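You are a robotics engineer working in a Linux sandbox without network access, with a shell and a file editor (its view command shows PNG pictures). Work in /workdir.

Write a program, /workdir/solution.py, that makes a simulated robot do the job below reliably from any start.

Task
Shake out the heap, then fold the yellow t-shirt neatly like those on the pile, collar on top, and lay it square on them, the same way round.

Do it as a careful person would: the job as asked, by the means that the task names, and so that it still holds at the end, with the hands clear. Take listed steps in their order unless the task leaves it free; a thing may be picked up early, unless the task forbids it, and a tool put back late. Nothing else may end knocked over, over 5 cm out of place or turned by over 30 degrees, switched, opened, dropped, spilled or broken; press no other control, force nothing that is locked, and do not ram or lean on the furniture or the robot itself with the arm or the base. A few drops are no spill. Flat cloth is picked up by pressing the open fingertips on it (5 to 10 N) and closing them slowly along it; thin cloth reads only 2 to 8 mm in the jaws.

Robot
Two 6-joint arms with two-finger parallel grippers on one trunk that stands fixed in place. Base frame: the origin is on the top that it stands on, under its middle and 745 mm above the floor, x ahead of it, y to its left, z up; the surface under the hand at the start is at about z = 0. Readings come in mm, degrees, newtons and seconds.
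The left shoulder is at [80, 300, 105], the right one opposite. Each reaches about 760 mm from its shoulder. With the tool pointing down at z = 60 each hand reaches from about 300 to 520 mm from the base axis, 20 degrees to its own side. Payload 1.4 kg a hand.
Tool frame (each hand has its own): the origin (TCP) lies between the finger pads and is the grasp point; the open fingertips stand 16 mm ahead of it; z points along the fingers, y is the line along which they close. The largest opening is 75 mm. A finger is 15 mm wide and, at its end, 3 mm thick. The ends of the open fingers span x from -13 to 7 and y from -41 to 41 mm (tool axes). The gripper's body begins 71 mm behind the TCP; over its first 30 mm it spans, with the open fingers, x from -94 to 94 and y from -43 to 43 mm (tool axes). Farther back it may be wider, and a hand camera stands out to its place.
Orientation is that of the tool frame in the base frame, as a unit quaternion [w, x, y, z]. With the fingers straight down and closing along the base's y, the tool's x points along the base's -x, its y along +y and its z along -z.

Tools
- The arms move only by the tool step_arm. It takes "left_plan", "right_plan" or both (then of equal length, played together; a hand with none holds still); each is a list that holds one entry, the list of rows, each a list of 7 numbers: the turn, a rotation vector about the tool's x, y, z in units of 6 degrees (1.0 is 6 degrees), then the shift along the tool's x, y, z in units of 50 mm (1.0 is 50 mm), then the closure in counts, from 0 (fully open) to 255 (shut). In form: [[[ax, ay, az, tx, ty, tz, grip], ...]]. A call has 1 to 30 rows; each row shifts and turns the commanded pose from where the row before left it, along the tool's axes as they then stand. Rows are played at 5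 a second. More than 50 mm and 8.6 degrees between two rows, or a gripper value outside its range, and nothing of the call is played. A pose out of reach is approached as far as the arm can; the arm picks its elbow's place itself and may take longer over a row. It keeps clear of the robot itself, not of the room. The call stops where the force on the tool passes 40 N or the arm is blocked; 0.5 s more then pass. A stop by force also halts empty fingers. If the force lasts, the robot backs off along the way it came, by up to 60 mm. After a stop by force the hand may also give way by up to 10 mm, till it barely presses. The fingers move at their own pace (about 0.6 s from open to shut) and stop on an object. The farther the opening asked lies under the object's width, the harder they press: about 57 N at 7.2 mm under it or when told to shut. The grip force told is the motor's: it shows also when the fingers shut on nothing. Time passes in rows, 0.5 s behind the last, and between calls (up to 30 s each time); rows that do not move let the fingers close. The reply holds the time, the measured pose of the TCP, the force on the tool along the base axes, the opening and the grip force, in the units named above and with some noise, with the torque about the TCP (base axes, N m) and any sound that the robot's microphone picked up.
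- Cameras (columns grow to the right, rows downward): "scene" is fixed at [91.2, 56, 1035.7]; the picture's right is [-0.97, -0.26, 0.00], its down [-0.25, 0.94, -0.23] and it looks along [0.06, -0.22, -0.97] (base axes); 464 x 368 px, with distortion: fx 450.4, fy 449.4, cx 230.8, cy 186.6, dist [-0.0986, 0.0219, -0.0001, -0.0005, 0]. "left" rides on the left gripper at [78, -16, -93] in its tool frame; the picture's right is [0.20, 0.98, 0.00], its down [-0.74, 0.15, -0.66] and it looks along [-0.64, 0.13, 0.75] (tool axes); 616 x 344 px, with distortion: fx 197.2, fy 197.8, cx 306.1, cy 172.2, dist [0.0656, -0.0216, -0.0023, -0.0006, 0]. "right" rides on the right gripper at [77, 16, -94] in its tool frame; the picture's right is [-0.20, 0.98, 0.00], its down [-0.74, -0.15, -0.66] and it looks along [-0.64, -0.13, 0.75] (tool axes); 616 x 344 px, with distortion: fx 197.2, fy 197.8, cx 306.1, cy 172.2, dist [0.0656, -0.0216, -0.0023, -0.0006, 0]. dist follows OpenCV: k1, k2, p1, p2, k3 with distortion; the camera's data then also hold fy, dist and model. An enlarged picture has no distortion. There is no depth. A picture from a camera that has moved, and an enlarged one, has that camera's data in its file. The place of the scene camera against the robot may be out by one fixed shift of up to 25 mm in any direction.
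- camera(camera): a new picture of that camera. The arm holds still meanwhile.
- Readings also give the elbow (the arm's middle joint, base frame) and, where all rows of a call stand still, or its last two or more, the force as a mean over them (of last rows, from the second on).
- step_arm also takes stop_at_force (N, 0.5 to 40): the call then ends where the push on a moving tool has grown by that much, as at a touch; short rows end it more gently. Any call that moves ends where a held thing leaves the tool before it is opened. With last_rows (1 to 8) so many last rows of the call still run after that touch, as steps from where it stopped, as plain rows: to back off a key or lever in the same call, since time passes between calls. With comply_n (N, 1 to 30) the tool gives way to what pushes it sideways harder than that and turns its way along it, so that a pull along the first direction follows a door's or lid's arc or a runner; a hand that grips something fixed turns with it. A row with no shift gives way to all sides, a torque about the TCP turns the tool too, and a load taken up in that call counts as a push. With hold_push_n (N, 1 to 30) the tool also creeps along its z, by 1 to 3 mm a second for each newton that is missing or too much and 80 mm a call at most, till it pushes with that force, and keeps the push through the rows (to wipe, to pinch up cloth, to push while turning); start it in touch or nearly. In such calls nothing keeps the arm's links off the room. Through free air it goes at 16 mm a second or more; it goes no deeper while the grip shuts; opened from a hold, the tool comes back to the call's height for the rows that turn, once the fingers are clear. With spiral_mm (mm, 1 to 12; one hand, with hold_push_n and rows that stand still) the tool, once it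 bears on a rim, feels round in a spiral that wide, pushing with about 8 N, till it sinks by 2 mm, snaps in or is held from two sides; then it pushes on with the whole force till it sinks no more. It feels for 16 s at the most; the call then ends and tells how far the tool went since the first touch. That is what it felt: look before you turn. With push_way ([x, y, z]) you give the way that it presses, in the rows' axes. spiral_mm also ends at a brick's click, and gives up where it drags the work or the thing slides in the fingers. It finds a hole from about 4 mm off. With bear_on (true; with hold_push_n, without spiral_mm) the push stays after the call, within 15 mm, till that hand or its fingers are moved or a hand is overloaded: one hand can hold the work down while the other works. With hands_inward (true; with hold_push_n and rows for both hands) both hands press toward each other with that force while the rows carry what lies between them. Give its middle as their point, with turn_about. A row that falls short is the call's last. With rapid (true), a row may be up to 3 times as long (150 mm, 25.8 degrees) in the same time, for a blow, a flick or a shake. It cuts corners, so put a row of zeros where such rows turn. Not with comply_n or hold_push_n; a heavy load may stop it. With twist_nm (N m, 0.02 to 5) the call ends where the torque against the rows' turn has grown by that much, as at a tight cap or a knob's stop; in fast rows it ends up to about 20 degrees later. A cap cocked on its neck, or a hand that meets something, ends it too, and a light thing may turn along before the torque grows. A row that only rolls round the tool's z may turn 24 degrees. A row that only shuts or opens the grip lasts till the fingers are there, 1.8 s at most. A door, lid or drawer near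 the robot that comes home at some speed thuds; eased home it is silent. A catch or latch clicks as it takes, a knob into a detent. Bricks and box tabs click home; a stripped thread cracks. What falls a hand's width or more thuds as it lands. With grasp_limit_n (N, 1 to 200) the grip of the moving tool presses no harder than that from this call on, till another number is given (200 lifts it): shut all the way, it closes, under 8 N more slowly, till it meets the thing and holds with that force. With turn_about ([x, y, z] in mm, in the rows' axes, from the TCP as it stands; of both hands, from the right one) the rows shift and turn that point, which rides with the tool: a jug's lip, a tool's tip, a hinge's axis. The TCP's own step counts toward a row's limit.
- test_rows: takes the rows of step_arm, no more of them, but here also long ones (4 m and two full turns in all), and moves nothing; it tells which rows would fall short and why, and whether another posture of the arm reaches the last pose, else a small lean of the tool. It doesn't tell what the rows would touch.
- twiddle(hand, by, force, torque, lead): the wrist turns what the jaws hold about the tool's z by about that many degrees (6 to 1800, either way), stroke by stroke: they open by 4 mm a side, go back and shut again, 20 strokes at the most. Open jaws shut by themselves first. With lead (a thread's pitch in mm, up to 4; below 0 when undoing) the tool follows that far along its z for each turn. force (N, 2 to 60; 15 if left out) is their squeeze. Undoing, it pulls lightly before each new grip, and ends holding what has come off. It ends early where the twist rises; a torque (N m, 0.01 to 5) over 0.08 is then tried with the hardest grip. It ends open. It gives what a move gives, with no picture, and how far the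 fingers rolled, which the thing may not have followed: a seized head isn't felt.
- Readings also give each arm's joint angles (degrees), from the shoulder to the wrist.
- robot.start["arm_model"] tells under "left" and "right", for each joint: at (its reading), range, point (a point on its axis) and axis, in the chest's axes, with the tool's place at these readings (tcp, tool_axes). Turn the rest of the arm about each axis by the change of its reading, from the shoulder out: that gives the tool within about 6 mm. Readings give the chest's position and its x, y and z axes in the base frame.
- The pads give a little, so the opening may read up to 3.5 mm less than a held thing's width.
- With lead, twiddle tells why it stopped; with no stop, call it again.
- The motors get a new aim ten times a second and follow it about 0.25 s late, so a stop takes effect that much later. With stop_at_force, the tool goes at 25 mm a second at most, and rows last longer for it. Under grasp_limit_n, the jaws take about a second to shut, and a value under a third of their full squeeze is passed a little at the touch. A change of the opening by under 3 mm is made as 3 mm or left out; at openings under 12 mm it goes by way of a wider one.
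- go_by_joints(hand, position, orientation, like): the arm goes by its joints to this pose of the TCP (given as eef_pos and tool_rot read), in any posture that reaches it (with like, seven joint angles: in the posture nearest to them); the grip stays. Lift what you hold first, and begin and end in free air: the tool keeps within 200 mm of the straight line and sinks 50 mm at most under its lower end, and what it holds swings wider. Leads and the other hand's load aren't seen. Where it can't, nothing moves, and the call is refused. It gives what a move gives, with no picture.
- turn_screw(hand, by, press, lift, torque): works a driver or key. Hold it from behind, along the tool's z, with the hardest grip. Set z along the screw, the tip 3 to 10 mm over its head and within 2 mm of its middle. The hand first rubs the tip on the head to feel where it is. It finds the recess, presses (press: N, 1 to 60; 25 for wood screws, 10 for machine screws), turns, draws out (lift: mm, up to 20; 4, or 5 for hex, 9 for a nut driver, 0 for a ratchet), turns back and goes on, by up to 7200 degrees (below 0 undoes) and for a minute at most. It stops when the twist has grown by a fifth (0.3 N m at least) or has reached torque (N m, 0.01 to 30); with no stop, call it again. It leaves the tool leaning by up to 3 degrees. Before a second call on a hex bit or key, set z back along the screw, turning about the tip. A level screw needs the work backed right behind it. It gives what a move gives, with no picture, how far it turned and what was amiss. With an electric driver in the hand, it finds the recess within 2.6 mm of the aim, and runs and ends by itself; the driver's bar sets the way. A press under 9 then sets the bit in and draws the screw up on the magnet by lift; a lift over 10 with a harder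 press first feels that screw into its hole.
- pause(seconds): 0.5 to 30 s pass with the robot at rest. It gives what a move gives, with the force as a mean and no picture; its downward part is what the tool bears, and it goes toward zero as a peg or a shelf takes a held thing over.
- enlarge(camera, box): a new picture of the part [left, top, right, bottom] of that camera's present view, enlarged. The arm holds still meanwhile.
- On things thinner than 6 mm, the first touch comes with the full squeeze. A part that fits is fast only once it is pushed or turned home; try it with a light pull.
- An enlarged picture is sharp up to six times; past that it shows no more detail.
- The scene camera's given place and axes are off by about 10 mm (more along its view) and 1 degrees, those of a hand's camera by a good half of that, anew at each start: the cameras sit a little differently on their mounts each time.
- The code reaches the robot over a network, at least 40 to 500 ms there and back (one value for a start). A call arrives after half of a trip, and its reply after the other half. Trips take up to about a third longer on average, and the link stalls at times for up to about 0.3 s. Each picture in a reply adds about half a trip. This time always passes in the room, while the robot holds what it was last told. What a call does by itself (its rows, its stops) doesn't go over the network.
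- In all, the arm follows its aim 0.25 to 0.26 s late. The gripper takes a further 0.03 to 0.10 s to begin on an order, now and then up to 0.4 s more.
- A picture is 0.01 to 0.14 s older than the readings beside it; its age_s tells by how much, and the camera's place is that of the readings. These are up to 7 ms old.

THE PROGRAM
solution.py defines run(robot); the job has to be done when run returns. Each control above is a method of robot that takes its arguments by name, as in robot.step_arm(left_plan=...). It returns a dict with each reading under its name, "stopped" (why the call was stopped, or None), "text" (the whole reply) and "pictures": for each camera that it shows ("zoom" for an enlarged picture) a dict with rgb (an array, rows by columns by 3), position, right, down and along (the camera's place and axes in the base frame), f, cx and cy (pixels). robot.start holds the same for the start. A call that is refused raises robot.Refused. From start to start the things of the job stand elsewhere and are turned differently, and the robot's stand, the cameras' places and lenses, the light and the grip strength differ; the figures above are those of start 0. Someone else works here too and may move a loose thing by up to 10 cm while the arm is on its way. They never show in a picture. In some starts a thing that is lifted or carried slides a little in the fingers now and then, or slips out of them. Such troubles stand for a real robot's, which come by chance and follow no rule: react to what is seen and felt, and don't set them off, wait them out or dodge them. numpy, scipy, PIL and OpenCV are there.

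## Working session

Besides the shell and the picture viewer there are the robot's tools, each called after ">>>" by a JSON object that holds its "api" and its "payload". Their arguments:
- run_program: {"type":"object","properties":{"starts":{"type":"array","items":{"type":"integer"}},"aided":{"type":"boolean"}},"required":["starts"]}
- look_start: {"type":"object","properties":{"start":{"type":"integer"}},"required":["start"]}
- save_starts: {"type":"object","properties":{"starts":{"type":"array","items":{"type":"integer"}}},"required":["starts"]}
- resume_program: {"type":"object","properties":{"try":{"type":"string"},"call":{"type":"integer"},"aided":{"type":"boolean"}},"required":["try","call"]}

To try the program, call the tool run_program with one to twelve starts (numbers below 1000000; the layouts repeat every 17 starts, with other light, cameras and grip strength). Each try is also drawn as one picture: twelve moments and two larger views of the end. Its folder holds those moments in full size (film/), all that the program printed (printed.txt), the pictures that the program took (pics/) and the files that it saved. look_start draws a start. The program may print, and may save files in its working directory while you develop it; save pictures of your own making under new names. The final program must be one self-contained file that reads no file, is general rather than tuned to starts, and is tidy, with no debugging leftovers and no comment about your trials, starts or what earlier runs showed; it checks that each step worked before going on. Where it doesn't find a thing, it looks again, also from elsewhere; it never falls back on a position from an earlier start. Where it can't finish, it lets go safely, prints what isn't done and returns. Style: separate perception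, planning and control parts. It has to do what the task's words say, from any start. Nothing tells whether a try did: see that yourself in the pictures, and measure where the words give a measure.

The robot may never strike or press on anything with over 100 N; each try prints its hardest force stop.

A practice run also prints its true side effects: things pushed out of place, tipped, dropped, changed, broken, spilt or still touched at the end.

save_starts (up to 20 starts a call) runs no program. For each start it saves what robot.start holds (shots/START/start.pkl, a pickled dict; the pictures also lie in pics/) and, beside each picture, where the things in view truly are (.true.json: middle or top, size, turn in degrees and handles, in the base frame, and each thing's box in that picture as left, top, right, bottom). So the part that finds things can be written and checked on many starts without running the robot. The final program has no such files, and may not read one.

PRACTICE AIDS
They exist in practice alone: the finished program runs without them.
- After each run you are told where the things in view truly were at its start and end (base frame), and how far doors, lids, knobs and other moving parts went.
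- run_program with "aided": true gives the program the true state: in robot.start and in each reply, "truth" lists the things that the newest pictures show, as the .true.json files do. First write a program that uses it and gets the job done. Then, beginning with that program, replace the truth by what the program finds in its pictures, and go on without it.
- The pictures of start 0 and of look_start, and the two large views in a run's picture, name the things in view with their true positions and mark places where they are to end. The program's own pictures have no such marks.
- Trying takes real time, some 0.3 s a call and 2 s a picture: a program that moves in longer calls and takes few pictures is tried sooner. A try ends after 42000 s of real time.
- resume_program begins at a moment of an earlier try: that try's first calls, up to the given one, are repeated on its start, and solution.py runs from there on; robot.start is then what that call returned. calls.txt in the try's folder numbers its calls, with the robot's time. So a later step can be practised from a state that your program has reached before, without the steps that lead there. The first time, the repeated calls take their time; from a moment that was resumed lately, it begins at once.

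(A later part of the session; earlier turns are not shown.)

```bash
cd /workdir; cat src/h_moves.py src/f_station.py
```

```text
from f_station import *
# =============================================================================
# Control: handling the cloth and the pile
# =============================================================================

PILE_PRESS, STUCK = 22.0, 14.0


def stiffness(hand, point):
    """How many newtons the fingertips press for each mm that they are aimed below the table."""
    return np.interp(np.linalg.norm(point[:2] - foot(hand)), [170, 260, 350, 450, 560], [4.5, 2.8, 2.4, 1.8, 1.0])


class Handler:
    """Pinches cloth, and hangs, lays and carries it; slides the pile."""

    def __init__(self, station):
        self.station, self.arms, self.cell = station, station.arms, station.cell
        self.alarmed = False

    def press(self, poses, force, opening=None):
        """Sets the fingertips down at these poses, pressing with about that force."""
        arms, stiff = self.arms, {hand: stiffness(hand, p) for hand, p in poses.items()}
        paths = {hand: np.vstack([arms.now[hand], (arms.now[hand] + p) / 2, p + np.c_[[14, 5, 2 - force / stiff[hand]]] * UP])
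                 for hand, p in poses.items()}
        for _ in range(4):
            with contextlib.suppress(Bumped):
                arms.play(paths, opening)
            amiss = {hand: force - arms.force(hand)[2] for hand in poses}
            paths = {hand: arms.now[hand] - np.c_[[0, min(0.8 * lack / stiff[hand], 6)]] * UP
                     for hand, lack in amiss.items() if not -5 < lack < 3.5}
            if not paths:
                return

    def hover(self, poses, opening, height=135.0):
        """Brings the hands over these poses."""
        for paths in approach(self.cell, self.arms.now, poses, height):
            self.arms.play(paths, opening)

    def lag(self, hand, grip):
        """How far the fingertips trail their aim in the direction of the grip's sweep, as a shift that would make up for it."""
        aim = self.arms.now[hand]
        inward = -grip.sense(aim[3]) * direction(aim[3] + 90)
        return (tips_of(aim) - tips_of(self.arms.measured(hand)))[:2] @ inward, np.r_[inward, np.zeros(4)]

    def shut(self, grips, paths, opening):
        """Shuts the fingers along the paths; where the sweeping one sticks to the table, it is eased until it slides."""
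        arms, scoops = self.arms, [hand for hand in paths if grips[hand].sweep]
        paths = {hand: path - path[0] + arms.now[hand] for hand, path in paths.items()}
        before = {hand: self.lag(hand, grips[hand])[0] for hand in scoops}
        arms.play({hand: path[:3] for hand, path in paths.items()}, {hand: opening[hand] * CLOSING[1:3, 0] for hand in paths})
        for _ in range(3):
            easing = {}
            for hand in scoops:
                lag, inward = self.lag(hand, grips[hand])
                short = lag - before[hand] - (arms.now[hand] - paths[hand][2]) @ inward
                self.station.robot.note('mid', hand, round(before[hand], 1), round(lag, 1), 'short', round(short, 1), arms.force(hand), arms.gap(hand))  # DEV
                if short > STUCK:
                    rise = 0.35 * max(arms.force(hand)[2], 6) / stiffness(hand, arms.now[hand])
                    easing[hand] = arms.now[hand] + np.c_[[0, 0.7, 1]] * rise * UP + np.c_[[0, 0, 0.4]] * short * inward
            if not easing:
                break
            arms.play(easing)
        if scoops: self.station.robot.probe('mid', scoops)  # DEV
        fade = np.linspace(1, [0, 0, 0.5, 0, 0, 0], len(CLOSING) - 2)
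        arms.play({hand: path[2:] + fade * (arms.now[hand] - path[2]) for hand, path in paths.items()},
                  {hand: opening[hand] * CLOSING[3:, 0] for hand in paths})

    def pinch(self, grips, closed):
        """Closes the fingers along the table; a hand that gets too few layers tries once more, farther in."""
        arms, hands = self.arms, list(grips)
        paths = {hand: grip.closing(closed[hand]) for hand, grip in grips.items()}
        opening = {hand: grip.width(closed[hand]) for hand, grip in grips.items()}
        middle = np.mean([grip.point for grip in grips.values()], 0)
        for force in (11.0, 13.0):
            landing = {hand: paths[hand][0] for hand in hands}
            if force > 11:
                arms.grip({hand: max(arms.gap(hand), 12.0) for hand in hands})
                self.station.rise(hands, 25.0)
                self.hover(landing, opening, 0.0)
            self.press(landing, force)
            with contextlib.suppress(Bumped):
                self.shut(grips, {hand: paths[hand] for hand in hands}, opening)
            for hand in hands:
                grip, lag = grips[hand], self.lag(hand, grips[hand])[0]
                self.station.robot.note('pinched', hand, type(grip).__name__, round(grip.opening), 'lag', round(lag, 1), 'gap', arms.gap(hand), tips_of(arms.measured(hand)) - np.r_[grip.point, 0])  # DEV
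                inward = 4 * unit(middle - grip.point) - 5 * grip.outward
                more_dip = np.clip((12 - lag) / 4, -2.5, 2.5) * (grip.dip > 0)
                paths[hand] = grip.closing(closed[hand] + np.r_[inward, np.zeros(4)], more_dip)
                opening[hand] += 12.0
            hands = [hand for hand in hands if not arms.holds(hand) or arms.gap(hand) < grips[hand].gap]
            if not hands:
                return
        if any(not arms.holds(hand) or arms.gap(hand) < 0.6 * grips[hand].gap for hand in hands):
            self.let_go({hand: grip.outward for hand, grip in grips.items()})
            raise Missed("the fingers did not catch the cloth")

    def take(self, ways, cloth):
        """Makes the pinch of the first of these ways that the hands can get to, and gives that way."""
        for way in ways:
            grips, closed = way[:2]
            try:
                self.hover({hand: grip.closing(closed[hand])[0] for hand, grip in grips.items()},
                           {hand: grip.width(closed[hand]) for hand, grip in grips.items()})
            except NoWay:
                continue
            self.alarmed = not self.alarmed and cloth.has_left(TableMap([self.station.scene()]))
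            if self.alarmed:
                raise Missed("the shirt has been moved")
            self.station.robot.note('take', closed, {h: p[-1] for h, p in way[2].items()})  # DEV
            self.pinch(grips, closed)
            self.station.robot.probe('pinched', closed)  # DEV
            return way
        raise NoWay("the hands cannot get to the cloth")

    def let_go(self, ways):
        """Opens the fingers so that only the one on the given side moves, strokes the cloth down that way, and lifts them."""
        arms = self.arms
        slipped = [arms.gap(hand) for hand in ways]  # DEV
        self.station.robot.probe('held', ways, True)  # DEV
        for opening in (48, 34, 20, 8):
            keys = {hand: leaving(arms.now[hand], way, opening) for hand, way in ways.items()}
            opened = {hand: np.linspace(arms.now[hand], poses[0], 4) for hand, poses in keys.items()}
            paths = self.cell.rows({**arms.now, **{hand: poses[0] for hand, poses in keys.items()}},
                                   {hand: poses[1:] for hand, poses in keys.items()}, (), 22.0, 20.0)
            if paths and self.cell.worst_strain(arms.now, opened) < 1.3:
                break
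        arms.play(opened, {hand: max(opening, 30) * np.array([0.4, 0.75, 1.0]) + arms.gap(hand) for hand in ways})
        self.station.robot.note('opened', opening, slipped)  # DEV
        self.station.robot.probe('opened', ways)  # DEV
        if paths:
            arms.play(paths)
        else:
            self.station.rise(ways)

    def put_down(self):
        """Lowers what the hands may still hold, and lets go of it."""
        arms = self.arms
        hands = list(filter(arms.holds, SIDE))
        if not hands:
            return
        with contextlib.suppress(NoWay, Slipped):
            if len(hands) == 1 and arms.now[hands[0]][2] > 150:
                self.station.park([OTHER[hands[0]]])
                arms.play(draping(self.cell, arms.now, hands[0]))
        with contextlib.suppress(Slipped):
            self.station.rise(hands, min(PILE_TOP + 50 - min(arms.now[hand][2] for hand in hands), -1.0))
        arms.grip({hand: 40.0 for hand in hands})
        self.station.rise(hands)

    def carry(self, options, cloth, pace=40.0):
        """Makes the first set of simultaneous moves that can be made; if the cloth slips, it is taken back to where it lay."""
        grips, _, paths, courses = self.take((way for moves in options for way in carries(self.cell, self.arms.now, moves, pace)), cloth)
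        try:
            if self.station.robot.stage == '5' and V.get('stop'):  # DEV
                top = np.flatnonzero(sum(path[:, 2] for path in paths.values()) > 440)[-2]  # DEV
                self.arms.play({hand: path[:top] for hand, path in paths.items()})  # DEV
                self.station.robot.probe('top', paths)  # DEV
                paths = {hand: path[top - 1:] for hand, path in paths.items()}  # DEV
            self.arms.play(paths)
        except (Slipped, Bumped) as trouble:
            with contextlib.suppress(Slipped, Bumped):
                self.arms.play(self.arms.way_back)
            self.let_go({hand: grip.outward for hand, grip in grips.items()})
            raise Missed(trouble)
        self.let_go({hand: unit(course[-1, :2] - course[-2, :2]) for hand, course in courses.items()})

    def stretch(self, hang, widest):
        """Draws the raised hands apart until the cloth is taut."""
        hang.span = widest
        self.arms.move(sequence(hang.aloft(565, HANG_HEIGHT)), pace=10, stop_at_force=7)
        left, right = (tips_of(self.arms.measured(hand)) for hand in SIDE)
        hang.span = np.linalg.norm(left - right) - 12

    def shake_out(self, pairs, cloth, lay):
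        """Holds the cloth up by the first pair of grips that can be made, shakes it and lays it out."""
        ways = (way for grips in pairs for way in lifts(self.cell, self.arms.now, grips, lay.widest))
        _, _, paths, hang = self.take(ways, cloth)
        try:
            self.arms.play(paths)
            if lay.widest:
                self.stretch(hang, lay.widest)
            self.station.robot.note('span', hang.span)  # DEV
            self.arms.play(hang.laying(self.arms.now, lay))
        except Slipped:
            self.put_down()
            raise
        self.let_go({hand: direction(lay.stroke * side) for hand, side in SIDE.items()})

    def slide(self, hand, path):
        """Presses the open fingers on the pile and takes it along the path, making up for the arm's give."""
        arms = self.arms
        self.hover({hand: path[0]}, {hand: OPEN}, 190.0)
        arms.play({hand: np.linspace(arms.now[hand], path[0], 4)})
        arms.play({hand: np.vstack([np.tile(path[0], (7, 1)), path])}, hold_push_n=PILE_PRESS)
        for _ in range(2):
            lag = path[-1, :2] - arms.measured(hand)[:2]
            if np.linalg.norm(lag) > 10:
                self.push_by(hand, lag)
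        self.push_by(hand, arms.measured(hand)[:2] - arms.now[hand][:2])
        self.station.rise([hand], 65.0)
        arms.settle(hand)

    def push_by(self, hand, shift):
        shares = np.linspace(0, 1, 2 + int(np.linalg.norm(shift) / 15))[:, None]
        self.arms.play({hand: self.arms.now[hand] + shares * np.r_[shift, np.zeros(4)]}, hold_push_n=PILE_PRESS)
from d_calib import *
from e_arms import *
from i_plans import *
# =============================================================================
# Control: looking and calibrating
# =============================================================================

GLANCES = ((380, 320, 90, 40), (360, 310, 105, 45), (380, 280, 45, 20))
SPOTS = ((385, 250, None), (370, 250, -90), (460, 240, 0), (470, 180, None), (430, 110, 80), (480, -40, -40),
         (320, -130, 30), (270, 30, -20), (380, 20, -90))


class Station:
    """The robot's senses and its basic moves."""

    def __init__(self, robot):
        self.robot = robot
        self.arms = Arms(robot)
        self.cell = self.arms.cell
        self.calibration = Calibration(View(robot.start["pictures"]["scene"]))

    def travel(self, targets, height=130.0, opening=None):
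        """Brings empty hands to new poses over the top of what lies on the table."""
        for more in (0.0, 60.0):
            legs = self.cell.route(self.arms.now, targets, height + more)
            if legs is None:
                break
            with contextlib.suppress(Bumped):
                for paths in legs:
                    self.arms.play(paths, opening)
                return
        raise NoWay(f"no clear path for the {' and '.join(targets)} hand")

    def rise(self, hands, height=60.0):
        """Moves the hands straight up, or down if the height is below 0, as far as there is room."""
        for share in (1.0, 0.6, 0.3):
            with contextlib.suppress(NoWay):
                return self.arms.move({hand: [self.arms.now[hand] + share * height * UP] for hand in hands}, pace=20.0)

    def park(self, hands=tuple(SIDE)):
        away = {hand: park_pose(hand) for hand in hands if abs(self.arms.now[hand] - park_pose(hand)).max() > 25}
        if away:
            self.travel(away)

    def stand_clear(self, hand):
        """Takes both hands away from the pile while it stands before this one."""
        self.travel({hand: pose([300, 480 * SIDE[hand]], 170, 40 * SIDE[hand], 20), OTHER[hand]: park_pose(OTHER[hand])}, 170)

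    def withdraw(self):
        self.travel({hand: park_pose(hand) + 100 * (side == self.cell.open_side) * UP for hand, side in SIDE.items()}, 170,
                    dict.fromkeys(SIDE, OPEN))

    def other_arm(self, hand):
        return self.cell.obstacle(OTHER[hand], self.arms.now[OTHER[hand]])

    def picture(self, camera):
        return self.robot.camera(camera=camera)["pictures"][camera]

    def scene(self):
        return self.calibration.scene_view(self.picture("scene"))

    def zoom(self, scene, middle, scale):
        half = scene.size / scale / 2
        middle = np.clip(middle, half, scene.size - half)
        box = [int(round(v)) for v in (*(middle - half), *(middle + half))]
        return self.calibration.scene_view(self.robot.enlarge(camera="scene", box=box)["pictures"]["zoom"])

    def hand_view(self, hand):
        return self.calibration.hand_view(self.picture(hand), hand, self.arms.read(hand), self.arms.gap(hand))

    def view_from_above(self, hand, point, radius=PILE_RADIUS):
        for target in viewing_poses(self.cell, hand, point, radius, self.other_arm(hand)):
            with contextlib.suppress(NoWay):
                self.travel({hand: target}, 190, {hand: 0.0})
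                return self.hand_view(hand)
        raise NoWay("the hand's camera cannot get over what it should see")

    def scene_map(self, colour, z, scale=3.2):
        """The level z, from the scene picture and enlarged tiles of the shirt of that colour."""
        scene = self.scene()
        pixels = scene.pixels(at_height(Cloth([TableMap([scene], z)], colour).outline, z))
        low, high = np.maximum(pixels.min(0) - 6, 0), np.minimum(pixels.max(0) + 6, scene.size)
        counts = np.ceil((high - low) / (scene.size / scale - 3)).astype(int)
        tiles = [self.zoom(scene, low + (high - low) * (np.array(tile) + 0.5) / counts, scale) for tile in np.ndindex(*counts)]
        return TableMap([scene, *tiles], z)

    def look(self, z=4.0):
        """The yellow shirt on the table; a hand's camera shows what the scene camera's view cuts off."""
        self.park()
        maps = [self.scene_map(yellow, z)]
        cloth = Cloth(maps)
        for _ in range(2):
            cut = cloth.outline[largest_patch(~lookup(cloth.seen, cloth.outline))]
            if len(cut) < 25:
                break
            point = cut.mean(0) + 30 * unit(cut.mean(0) - cloth.centre)
            hand = "left" if point[1] + 100 * self.cell.open_side > 0 else "right"
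            with contextlib.suppress(NoWay):
                maps.append(TableMap([self.view_from_above(hand, point, 70.0)], z))
                cloth = Cloth(maps)
                self.park()
        return cloth

    def look_at_pile(self, hand, place, colour, z):
        """The top shirt of the pile near a place; that hand's camera shows what the scene camera cannot."""
        maps, rim = [], place + PILE_RADIUS * direction(np.arange(0, 360, 30)).T
        if abs(place[1]) < 380:
            with contextlib.suppress(Setback):
                self.stand_clear(hand)
                maps.append(self.scene_map(colour, z))
        if not maps or not lookup(maps[0].seen, rim).all():
            maps.append(TableMap([self.view_from_above(hand, place)], z))
        return Cloth(maps, colour)

    def spot_pile(self):
        """Glances to both sides with the hand cameras; gives the hand on the pile's side and about where the pile is."""
        for x, y, spin, way in GLANCES:
            self.travel({hand: np.array([x, y * side, 150, spin * side, *(60 * direction(way * side))])
                         for hand, side in SIDE.items()})
            found = {hand: patch_in(View(self.picture(hand)), pink, PILE_TOP + 20) for hand in SIDE}
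            self.robot.note('spotted', found)  # DEV
            hand = max(found, key=lambda hand: found[hand][0])
            if found[hand][0] > 3000:
                way = found[hand][1] - foot(hand)
                return hand, foot(hand) + np.clip(np.linalg.norm(way), 300, 400) * unit(way)
        raise Setback("the pile is nowhere to be seen")

    def touch_table(self, hand):
        """Lowers the shut fingers until they meet the table."""
        above = self.arms.now[hand] - (tips_of(self.arms.now[hand])[2] - 34) * UP
        if self.arms.now[hand][2] > above[2] + 10:
            self.arms.move({hand: [above]}, pace=20.0, firm=[0])
        self.arms.play({hand: above - np.linspace(0, tips_of(above)[2] + 16, 12)[:, None] * UP}, stop_at_force=6)
        tcp, axes = self.arms.read(hand)
        if self.arms.reading["stopped"] and tcp[2] + FINGERTIP * axes[2, 2] < 30:
            self.calibration.add_touch(hand, (tcp, axes))

    def sight_fingertips(self, hand, scene):
        tool, tip = self.arms.read(hand), tips_of(self.arms.now[hand])
        if scene.shows(tip, 4):
            zoom = self.zoom(scene, scene.pixels(tip), 4.5)
            pixel = find_fingertips(zoom, *tool)
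            if pixel is not None:
                self.calibration.add_sighting(hand, tool, zoom.rays(pixel)[0])

    def calibrate(self, pile):
        """Shows the fingertips to the scene camera and touches the table with them, clear of shirt and pile."""
        self.park()
        scene = self.scene()
        cloth = Cloth([TableMap([scene])])
        for hand, side in SIDE.items():
            for x, y, way in SPOTS:
                spot = np.array([x, y * side])
                bare = lookup(cloth.inside, spot) < -85
                tip = np.array([*spot, (36.0 if way is None else 70.0) if bare else 150.0])
                if way is None:
                    target = on_tips(pose(spot, tip[2], bearing(spot - foot(hand)), 6.0)) if bare else None
                else:
                    target = showing_pose(self.cell, hand, tip, way * side, scene.position, self.other_arm(hand))
                if target is None:
                    continue
                balls = self.cell.obstacle(hand, target)[0]
                over = np.maximum(lookup(cloth.inside, balls) + 30, PILE_RADIUS - np.linalg.norm(balls[:, :2] - pile, axis=1))
                if bare and ((balls[:, 2] - BALL_RADII < 100) & (over + BALL_RADII > 0))[:-1].any():
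                    bare, target = False, target + (150.0 - tip[2]) * UP
                with contextlib.suppress(Setback):
                    self.travel({hand: target}, opening={hand: 0.0})
                    if way is not None:
                        self.sight_fingertips(hand, scene)
                    if bare:
                        self.touch_table(hand)
            self.park([hand])
        self.calibration.fit()
        self.arms.set_offsets(self.calibration.offsets)

    def survey(self, cloth, frame, count):
        """Betters the calibration by looking at the shirt's flat edge with the hands' cameras."""
        points, outward = flat_edge(cloth, frame)
        if len(points) < 25:
            return
        shots = {hand: [] for hand in SIDE}
        for hand in SIDE:
            for target in survey_poses(self.cell, hand, self.arms.now, points, outward, count):
                with contextlib.suppress(NoWay):
                    self.travel({hand: target}, 90, {hand: OPEN})
                    shots[hand].append((self.arms.read(hand), self.picture(hand)))
            self.park([hand])
        self.calibration.add_survey(shots, points, outward)
        self.arms.set_offsets(self.calibration.offsets)
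        self.robot.keep('state', self.cell.offsets, self.calibration.values)  # DEV
        self.robot.note('survey', [len(e) for e in self.calibration.evidence.values()], self.calibration.values * Calibration.SPREAD)  # DEV
```

```bash
cd /workdir; cat src/g_shirt.py src/dev.py src/e_arms.py src/a_head.py
```

```text
from b_sight import *
# =============================================================================
# Perception: the shirt's shape
# =============================================================================
# Points of a shirt are (u, v): u runs from the hem to the collar, v across from the middle.

LENGTH, HALF_WIDTH = 437.0, 159.0
HALF_OUTLINE = np.array([(0, HALF_WIDTH), (257, HALF_WIDTH), (255, 201), (333, 243), (392, 139), (426, 61), (LENGTH, 50),
                         (426, 28), (423, 0)])
FLOWER, CUFF, EDGE_HEIGHT = np.array([290.0, 0.0]), np.array([300.0, 240.0]), 3.0
# The sides are folded in a little farther than on the pile, since they spread while the shirt is turned over.
SIDE_FOLD, CROSS_FOLD, FOLDED_HEM, PILE_TOP = 86.0, 210.0, 398.0, 50.0
FOLDED_MIDDLE, FOLDED_SIZE = np.array([(CROSS_FOLD + LENGTH) / 2, 0.0]), np.array([LENGTH - CROSS_FOLD, 188.0])


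class Frame:
    """A place and a heading on the table."""

    def __init__(self, point, heading, local=(0.0, 0.0)):
        self.origin, self.heading = point - turned(local, heading), float(heading)

    def place(self, points):
        return self.origin + turned(points, self.heading)

    def local(self, points):
        return turned(np.asarray(points) - self.origin, -self.heading)

    def way(self, local):
        return unit(turned(local, self.heading))


def pattern(sides=(), start=0.0, end=LENGTH, line=SIDE_FOLD):
    """Points round a shirt whose `sides` (1, -1) are folded in, and of which u = `start` to `end` is left."""
    mask = np.zeros((500, 460), np.uint8)
    cv2.fillPoly(mask, [(np.vstack([HALF_OUTLINE, HALF_OUTLINE[::-1] * [1, -1]]) + [10, 250]).astype(np.int32)], 1)
    mask[:, :int(start) + 10] = mask[:, int(end) + 11:] = 0
    for side in sides:
        mask[(np.arange(500) - 250) * side > line] = 0
    return cv2.findContours(mask, cv2.RETR_EXTERNAL, cv2.CHAIN_APPROX_NONE)[0][0][::8, 0] - [10.0, 250.0]


FOLDED = pattern((1, -1), CROSS_FOLD)
PILED = FOLDED_MIDDLE + 0.96 * (pattern((1, -1), CROSS_FOLD, line=FOLDED_SIZE[1] / 2) - FOLDED_MIDDLE)
SKIRT = pattern()[pattern()[:, 0] < 220]


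def match(patch, points, guess, shift=80, turn=25, pivot=None):
    """The frame near `guess` that lays a pattern's points on the outline, and the share of them that lie on it."""
    middle = points.mean(0) if pivot is None else pivot
    steps = np.arange(-shift, shift + 1, 10.0)
    places = guess.place(middle) + np.stack(np.meshgrid(steps, steps), -1).reshape(-1, 2)
    trials = []
    for heading in guess.heading + np.arange(-turn, turn + 1, 5.0):
        laid = places[:, None] + turned(points - middle, heading)
        score = np.where(lookup(patch.seen, laid), np.exp(-(lookup(patch.inside, laid) / 12)**2), 0.5).mean(1)
        trials.append((score.max(), *places[score.argmax()], heading))

    def misses(values):
        cells = Frame(values[:2], values[2], middle).place(shown) - MAP_ORIGIN
        return ndimage.map_coordinates(patch.inside, cells.T, float, order=1, mode="nearest")

    values = np.array(max(trials)[1:])
    shown = points[lookup(patch.seen, Frame(values[:2], values[2], middle).place(points))]
    if len(shown) < len(points) / 4:
        return guess, 0.0
    values = least_squares(misses, values, loss="cauchy", f_scale=6.0, x_scale=[3.0, 3.0, 1.0]).x
    return Frame(values[:2], wrap(values[2]), middle), float((abs(misses(values)) < 10).mean())


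def find_skirt(cloth, guess):
    """The frame of a shirt whose hem and lower flanks lie flat, or None."""
    for guess, shift, turn in ((guess, 40, 10), (Frame(cloth.centre, 0.0, SKIRT.mean(0)), 180, 180)):
        frame, fit = match(cloth, SKIRT, guess, shift, turn)
        if fit > 0.7 and lookup(cloth.inside, frame.place(SKIRT.mean(0))) > 40:
            return frame
    return None


def flat_edge(cloth, frame):
    """Points on the outline of the shirt's lower part, which lies flat, and the outward directions there."""
    outline = ndimage.gaussian_filter1d(cloth.outline, 2, axis=0, mode="wrap")
    (u, v), chosen = frame.local(outline).T, ndimage.minimum_filter1d(lookup(cloth.seen, outline), 20, mode="wrap")
    hem, flank = (abs(u) < 15) & (abs(v) < HALF_WIDTH - 15), (abs(abs(v) - HALF_WIDTH) < 12) & (u > 15) & (u < 160)
    chosen = np.flatnonzero(chosen & (hem | flank))[::6]
    outward = turned(np.where(hem[:, None], [-1, 0], np.sign(v)[:, None] * [0, 1]), frame.heading)
    return at_height(outline[chosen], EDGE_HEIGHT), at_height(outward[chosen], 0.0)


def patch_in(view, colour, z):
    """The area and the middle of the patch of that colour, taken to lie at height z."""
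    try:
        top = Cloth([TableMap([view], z)], colour)
    except Setback:
        return 0.0, None
    return top.area, top.centre


def folded_frame(top, guess=None):
    """The frame of a folded shirt that lies face up, by its outline and its print or a guess, and how well it fits."""
    if top.flower is not None:
        return match(top, PILED, Frame(top.flower, 0.0, FLOWER), 10, 180, FLOWER)
    if guess is None:
        raise Setback("the print of the folded shirt does not show")
    return match(top, PILED, Frame(top.centre, guess.heading, FOLDED_MIDDLE), 20, 30)


def margins(top, pile):
    """By how much a shirt reaches beyond the pile's fold, first flank, collar and second flank."""
    low, high = np.percentile(pile.local(top.outline), [2, 98], axis=0) - np.percentile(PILED, [2, 98], axis=0)
    return np.r_[-low, high]
import os,time,json,pickle,sys,traceback
import numpy as np
np.set_printoptions(precision=1,suppress=True,linewidth=220)
def start_no():
    import re
    return int(re.search(r'start(\d+)',os.getcwd()).group(1))
class Log:
    """wraps robot: logs every call to log.txt"""
    def __init__(s,robot):
        s._r=robot; s.start=robot.start; s.Refused=robot.Refused; s.t0=time.time(); s.n=0; s.f=open('log.txt','w'); s.truth=robot.start.get('truth'); s.recs=open('recs.pkl','wb')
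    def note(s,*a):
        print('#',*a,file=s.f,flush=True)
    def keep(s,*a):
        with open('keep.pkl','ab') as f: pickle.dump((s.n,)+a,f)
    def show(s,name,rgb,marks=(),lines=()):
        import cv2
        name=name or s.name
        im=np.ascontiguousarray(rgb[120:,420:1380][::-1,::-1,::-1]); cv2.imwrite(f'map_{s.n:03d}_{name}.png',im)
        with open('maps.pkl','ab') as f: pickle.dump((f'map_{s.n:03d}_{name}.png',marks,lines,s.truth),f)
    probing=False; name='x'; stage='0'
    def trace(s): s.note(traceback.format_exc())
    def job(s,J):
        import b_sight
        s.scene_probe=lambda name: s.show('p'+s.stage,b_sight.TableMap([J.station.scene()]).rgb); dry(J)
    def things(s): return things(s)
    def close_ups(s,J,name='above'):
        import cv2,j_job as j
        c=J.pile.place(j.FOLDED_MIDDLE); h=J.pile_hand
        try:
            v=J.station.view_from_above(h,c,125.); s.keep('view',name,v)
            cv2.imwrite(f'probe_6_{name}.jpg',v.rgb[...,::-1]); name=='above' and J.station.stand_clear(h)
        except j.Setback: pass
    def probe(s,name,hands,scene=False):
        if not s.probing: return
        import cv2
        for h in hands:
            im=s.camera(camera=h)['pictures'][h]['rgb']; cv2.imwrite(f'probe_{s.stage}_{name}_{h}.jpg',im[...,::-1])
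        if scene: s.scene_probe(name)
    def __getattr__(s,name):
        fn=getattr(s._r,name)
        def call(**kw):
            r=fn(**kw); s.n+=1
            o=f"{s.n} {name} real={time.time()-s.t0:.0f} t={r.get('time_s')} "+' '.join(f'{k}={len(v[0]) if k.endswith("plan") else v}' for k,v in kw.items())
            for h in ('left','right'):
                if h+'_plan' in kw and h+'_eef_pos' in r:
                    o+=f" | {h[0]} {np.round(r[h+'_eef_pos'],1).tolist()} F={np.round(r[h+'_contact_force']).astype(int).tolist()} gap={r[h+'_finger_gap']}"
            if r.get('stopped'): o+=' STOP '+r['stopped'][:90]
            ex=[l for l in r['text'].split('\n') if not l.startswith(('left_','right_','left joints','right joints','hardest','stops so','chest','time_s','taken','stopped')) and 'times' not in l]
            if ex: o+=' TEXT '+'; '.join(ex)
            if r.get('truth') and r.get('pictures'):
                s.truth=r['truth']
                for t in r['truth']:
                    if 'yellow' in t['name']: o+=f" TRUE own={np.array(t['own_corners']).astype(int).tolist()} neck={np.array(t['neck']).astype(int).tolist()} open={t['lies_open']} top={t['top_z']}"
            print(o,file=s.f,flush=True)
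            pickle.dump((s.n,name,kw,{k:v for k,v in r.items() if k!='pictures'}),s.recs); s.recs.flush()
            return r
        return call
    def shirt(s):
        return [t for t in s.truth if 'yellow' in t['name']][0]
def guarded(fn):
    def run(robot):
        r=Log(robot)
        try: fn(r)
        except Exception: r.note(traceback.format_exc())
        print(' '*2500)
    return run
def stream(f):
    f=open(f,'rb'); o=[]
    while True:
        try:o.append(pickle.load(f))
        except EOFError: return o
def dry(J):
    """in a dry run, the looks give a made-up shirt near the expected place"""
    if 'tmp' not in os.getcwd(): return
    sys.path.insert(0,'/workdir/tmp'); import lm,j_job as j
    rng=np.random.default_rng(start_no()); g=lm.side_of(start_no())
    t=[t for t in J.station.robot.start['truth'] if 'pink' in t['name']] or [dict(centre=[55,583],yaw=-104)]; home=j.Frame(np.array(t[0]['centre'][:2]),t[0]['yaw']+90,j.FOLDED_MIDDLE)
    def jog(F,k=1): return j.Frame(F.place([200,0])+rng.normal(0,8*k,2),F.heading+rng.normal(0,2.5*k),[200,0])
    def locate(points,guess,*a):
        name=J.station.robot.name; J.shape=points
        J.station.park(); J.frame=jog(guess,.2 if a else 1); J.cloth=lm.synth(j.pattern(end=295) if points is j.SKIRT else points if np.ptp(points[:,0])<350 else j.pattern([k for k in (1,-1) if (points[:,1]*k).max()<120]),J.frame,g>0 and name=='hem'); J.station.robot.note('located',name); J.fit=.95; return .95
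    def see_top(place):
        abs(place[1])<380 and J.station.stand_clear(J.pile_hand); (abs(place[1])>380 or start_no()%2) and J.station.view_from_above(J.pile_hand,place); return lm.synth(j.FOLDED,jog(J.pile) if J.pile else home,True)
    J.station.robot.scene_probe=lambda n:0; j.match=lambda c,p,guess,*a:(jog(guess),.9); j.find_skirt=lambda c,f:f
    J.locate=locate; J.see_top=see_top; j.Cloth.has_left=lambda *a:False; j.Calibration.add_survey=lambda *a:0
    import f_station; j.patch_in=f_station.patch_in=lambda v,*a:(2e4*(v.position[1]*g>0),home.place(j.FOLDED_MIDDLE))
def things(robot):
    return [(t['name'][7:10],*t['centre'][:2],t.get('yaw',t.get('top_z'))) for t in robot.truth or []]
from c_reach import *
# =============================================================================
# Control: the arms
# =============================================================================


class Arms:
    """Keeps the commanded poses of both hands and plays planned paths."""

    def __init__(self, robot):
        self.robot = robot
        self.cell = Cell()
        self.reading = robot.start
        self.aim = {hand: self.read(hand) for hand in SIDE}
        self.now = {hand: self.true_pose(hand, self.aim[hand], 0.0) for hand in SIDE}
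        self.opening = {hand: OPEN for hand in SIDE}
        self.way_back = {}

    def read(self, hand):
        """The TCP and the tool's axes as the motors tell them."""
        return (np.array(self.reading[hand + "_eef_pos"]),
                Rotation.from_quat(self.reading[hand + "_tool_rot"], scalar_first=True).as_matrix())

    def true_pose(self, hand, tool, near_spin):
        return pose_from_axes(*offset_tool(hand, *tool, self.cell.offsets[hand]), near_spin)

    def measured(self, hand):
        return self.true_pose(hand, self.read(hand), self.now[hand][3])

    def set_offsets(self, offsets):
        self.cell.offsets = offsets
        self.now = {hand: self.true_pose(hand, self.aim[hand], self.now[hand][3]) for hand in SIDE}

    def gap(self, hand):
        return self.reading[hand + "_finger_gap"]

    def holds(self, hand):
        return self.opening[hand] == 0 and self.gap(hand) >= EMPTY_GAP

    def force(self, hand):
        return np.array(self.reading[hand + "_contact_force"])

    def move(self, keys, pace=70.0, firm=(), opening=None, turn_pace=20.0, **options):
        """Moves the hands through their key poses, `pace` mm a row."""
        paths = self.cell.rows(self.now, keys, firm, pace, turn_pace)
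        if paths is None:
            raise NoWay(f"no clear path for the {' and '.join(keys)} hand")
        self.play(paths, opening, **options)

    def play(self, paths, opening=None, **options):
        """Plays paths that begin at the present poses; `opening` gives a hand one opening, or one a row."""
        count = len(next(iter(paths.values()))) - 1
        gaps = {hand: np.broadcast_to((opening or {}).get(hand, self.opening[hand]), count) for hand in paths}
        done, restarts, holding = 0, 0, list(filter(self.holds, paths))
        while done < count:
            part = {hand: np.vstack([self.now[hand], path[done + 1:done + 25]]) for hand, path in paths.items()}
            played, trouble = self.send(part, {hand: gaps[hand][done:done + 24] for hand in paths}, options)
            done += played
            self.way_back = {hand: np.vstack([self.now[hand], path[max(done - 1, 0)::-1]]) for hand, path in paths.items()}
            if any(self.opening[hand] == 0 and not self.holds(hand) for hand in holding):
                raise Slipped("the shirt slipped from the fingers")
            if trouble and "left the tool" in trouble and restarts < 5:
                restarts += 1
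            elif trouble and "stop_at_force" in options:
                return
            elif trouble and "out of reach" in trouble and restarts < 5:
                restarts, done = restarts + 1, done + 1
            elif trouble:
                raise (Bumped if "force" in trouble else Setback)(trouble)

    def send(self, paths, gaps, options):
        """One call of step_arm: gives the number of rows that were played in full, and what cut it short."""
        cuts = np.ceil(spacing(paths, 140.0, 18.0) * 0.8 + 1e-6)
        for path in paths.values():
            turns = Rotation.from_matrix(tool_axes(path))
            cuts = np.maximum.reduce([cuts, np.ceil(np.degrees((turns[:-1].inv() * turns[1:]).magnitude()) / 23.5),
                                      np.ceil(np.linalg.norm(np.diff(path[:, :3], axis=0), axis=1) / 140.0)])
        cuts = cuts[np.cumsum(cuts) <= 30]
        ticks = np.interp(np.arange(cuts.sum() + 1), np.r_[0, np.cumsum(cuts)], np.arange(len(cuts) + 1))
        rows, aims = {}, {}
        for hand, path in paths.items():
            path = resample(path, ticks)
            points, axes = offset_tool(hand, path[:, :3], tool_axes(path), -self.cell.offsets[hand])
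            points[0], axes[0] = self.aim[hand]
            aims[hand], turns = (points[-1], axes[-1]), Rotation.from_matrix(axes)
            rows[hand] = np.c_[(turns[:-1].inv() * turns[1:]).as_rotvec(degrees=True) / 6.0,
                               turns[:-1].inv().apply(np.diff(points, axis=0)) / 50.0,
                               np.round(255 * (1 - np.clip(gaps[hand][ticks[:-1].astype(int)] / OPEN, 0, 1)))]
        every = np.vstack(list(rows.values()))
        if np.linalg.norm(every[:, :3], axis=1).max() > 1.42 or np.linalg.norm(every[:, 3:6], axis=1).max() > 0.99:
            options = dict(options, rapid=True)
        self.reading = self.robot.step_arm(**{hand + "_plan": [part.tolist()] for hand, part in rows.items()}, **options)
        short = [line for line in self.reading["text"].splitlines() if "out of reach" in line]
        trouble = self.reading["stopped"] or (short[0] if short else None)
        played = len(cuts)
        if trouble:
            row = re.search(r"row (\d+)", trouble)
            played = int(ticks[min(int(row.group(1)), len(ticks) - 1) - 1]) if row else played - 1
        for hand, path in paths.items():
            self.aim[hand] = self.read(hand) if trouble else aims[hand]
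            self.now[hand] = self.measured(hand) if trouble else path[played].copy()
            self.opening[hand] = float(gaps[hand][min(played, len(cuts) - 1)])
        return played, trouble

    def grip(self, opening, **options):
        self.play({hand: np.tile(self.now[hand], (2, 1)) for hand in opening}, opening, **options)

    def settle(self, hand):
        """Sets the robot's aim to the pose kept here, from which it has crept while pushing."""
        tcp, axes = self.aim[hand]
        try:
            self.reading = self.robot.go_by_joints(
                hand=hand, position=tcp.tolist(), orientation=Rotation.from_matrix(axes).as_quat(scalar_first=True).tolist(),
                like=self.reading[hand + "_joint angles"])
        except self.robot.Refused as refusal:
            self.robot.note('refused', refusal)  # DEV
            self.aim[hand] = (self.read(hand)[0], axes)
            self.now[hand] = self.true_pose(hand, self.aim[hand], self.now[hand][3])
"""Shake out a heaped t-shirt, fold it, and lay it on the pile of folded shirts.

Lengths are in mm and angles in degrees, in the robot's base frame.
"""
import contextlib
import itertools
import re
from typing import NamedTuple

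import cv2
import numpy as np
from scipy import ndimage
from scipy.optimize import least_squares
from scipy.spatial.distance import cdist
from scipy.spatial.transform import Rotation

SIDE = {"left": 1.0, "right": -1.0}
OTHER = {"left": "right", "right": "left"}
V = {}  # DEV


class Setback(Exception):
    """A step did not have the effect that it should have had."""


class NoWay(Setback):
    """A step was not begun, because the arms cannot make it."""


class Missed(Setback):
    """The fingers came up empty, and the cloth lies as before."""


class Slipped(Setback):
    """Cloth has left the fingers that held it."""


class Untidy(Setback):
    """The cloth has not taken the shape that a fold should give it."""


class Bumped(Setback):
    """A move was stopped by force."""


def unit(v):
    v = np.asarray(v, float)
    return v / max(np.linalg.norm(v), 1e-9)


def direction(angle):
    return np.array([np.cos(np.radians(angle)), np.sin(np.radians(angle))])


def bearing(v):
    return float(np.degrees(np.arctan2(v[1], v[0])))


def wrap(angle, period=360.0):
    return (angle + period / 2) % period - period / 2


def turned(points, angle):
    c, s = direction(angle)
    return np.asarray(points, float) @ np.array([[c, s], [-s, c]])
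```

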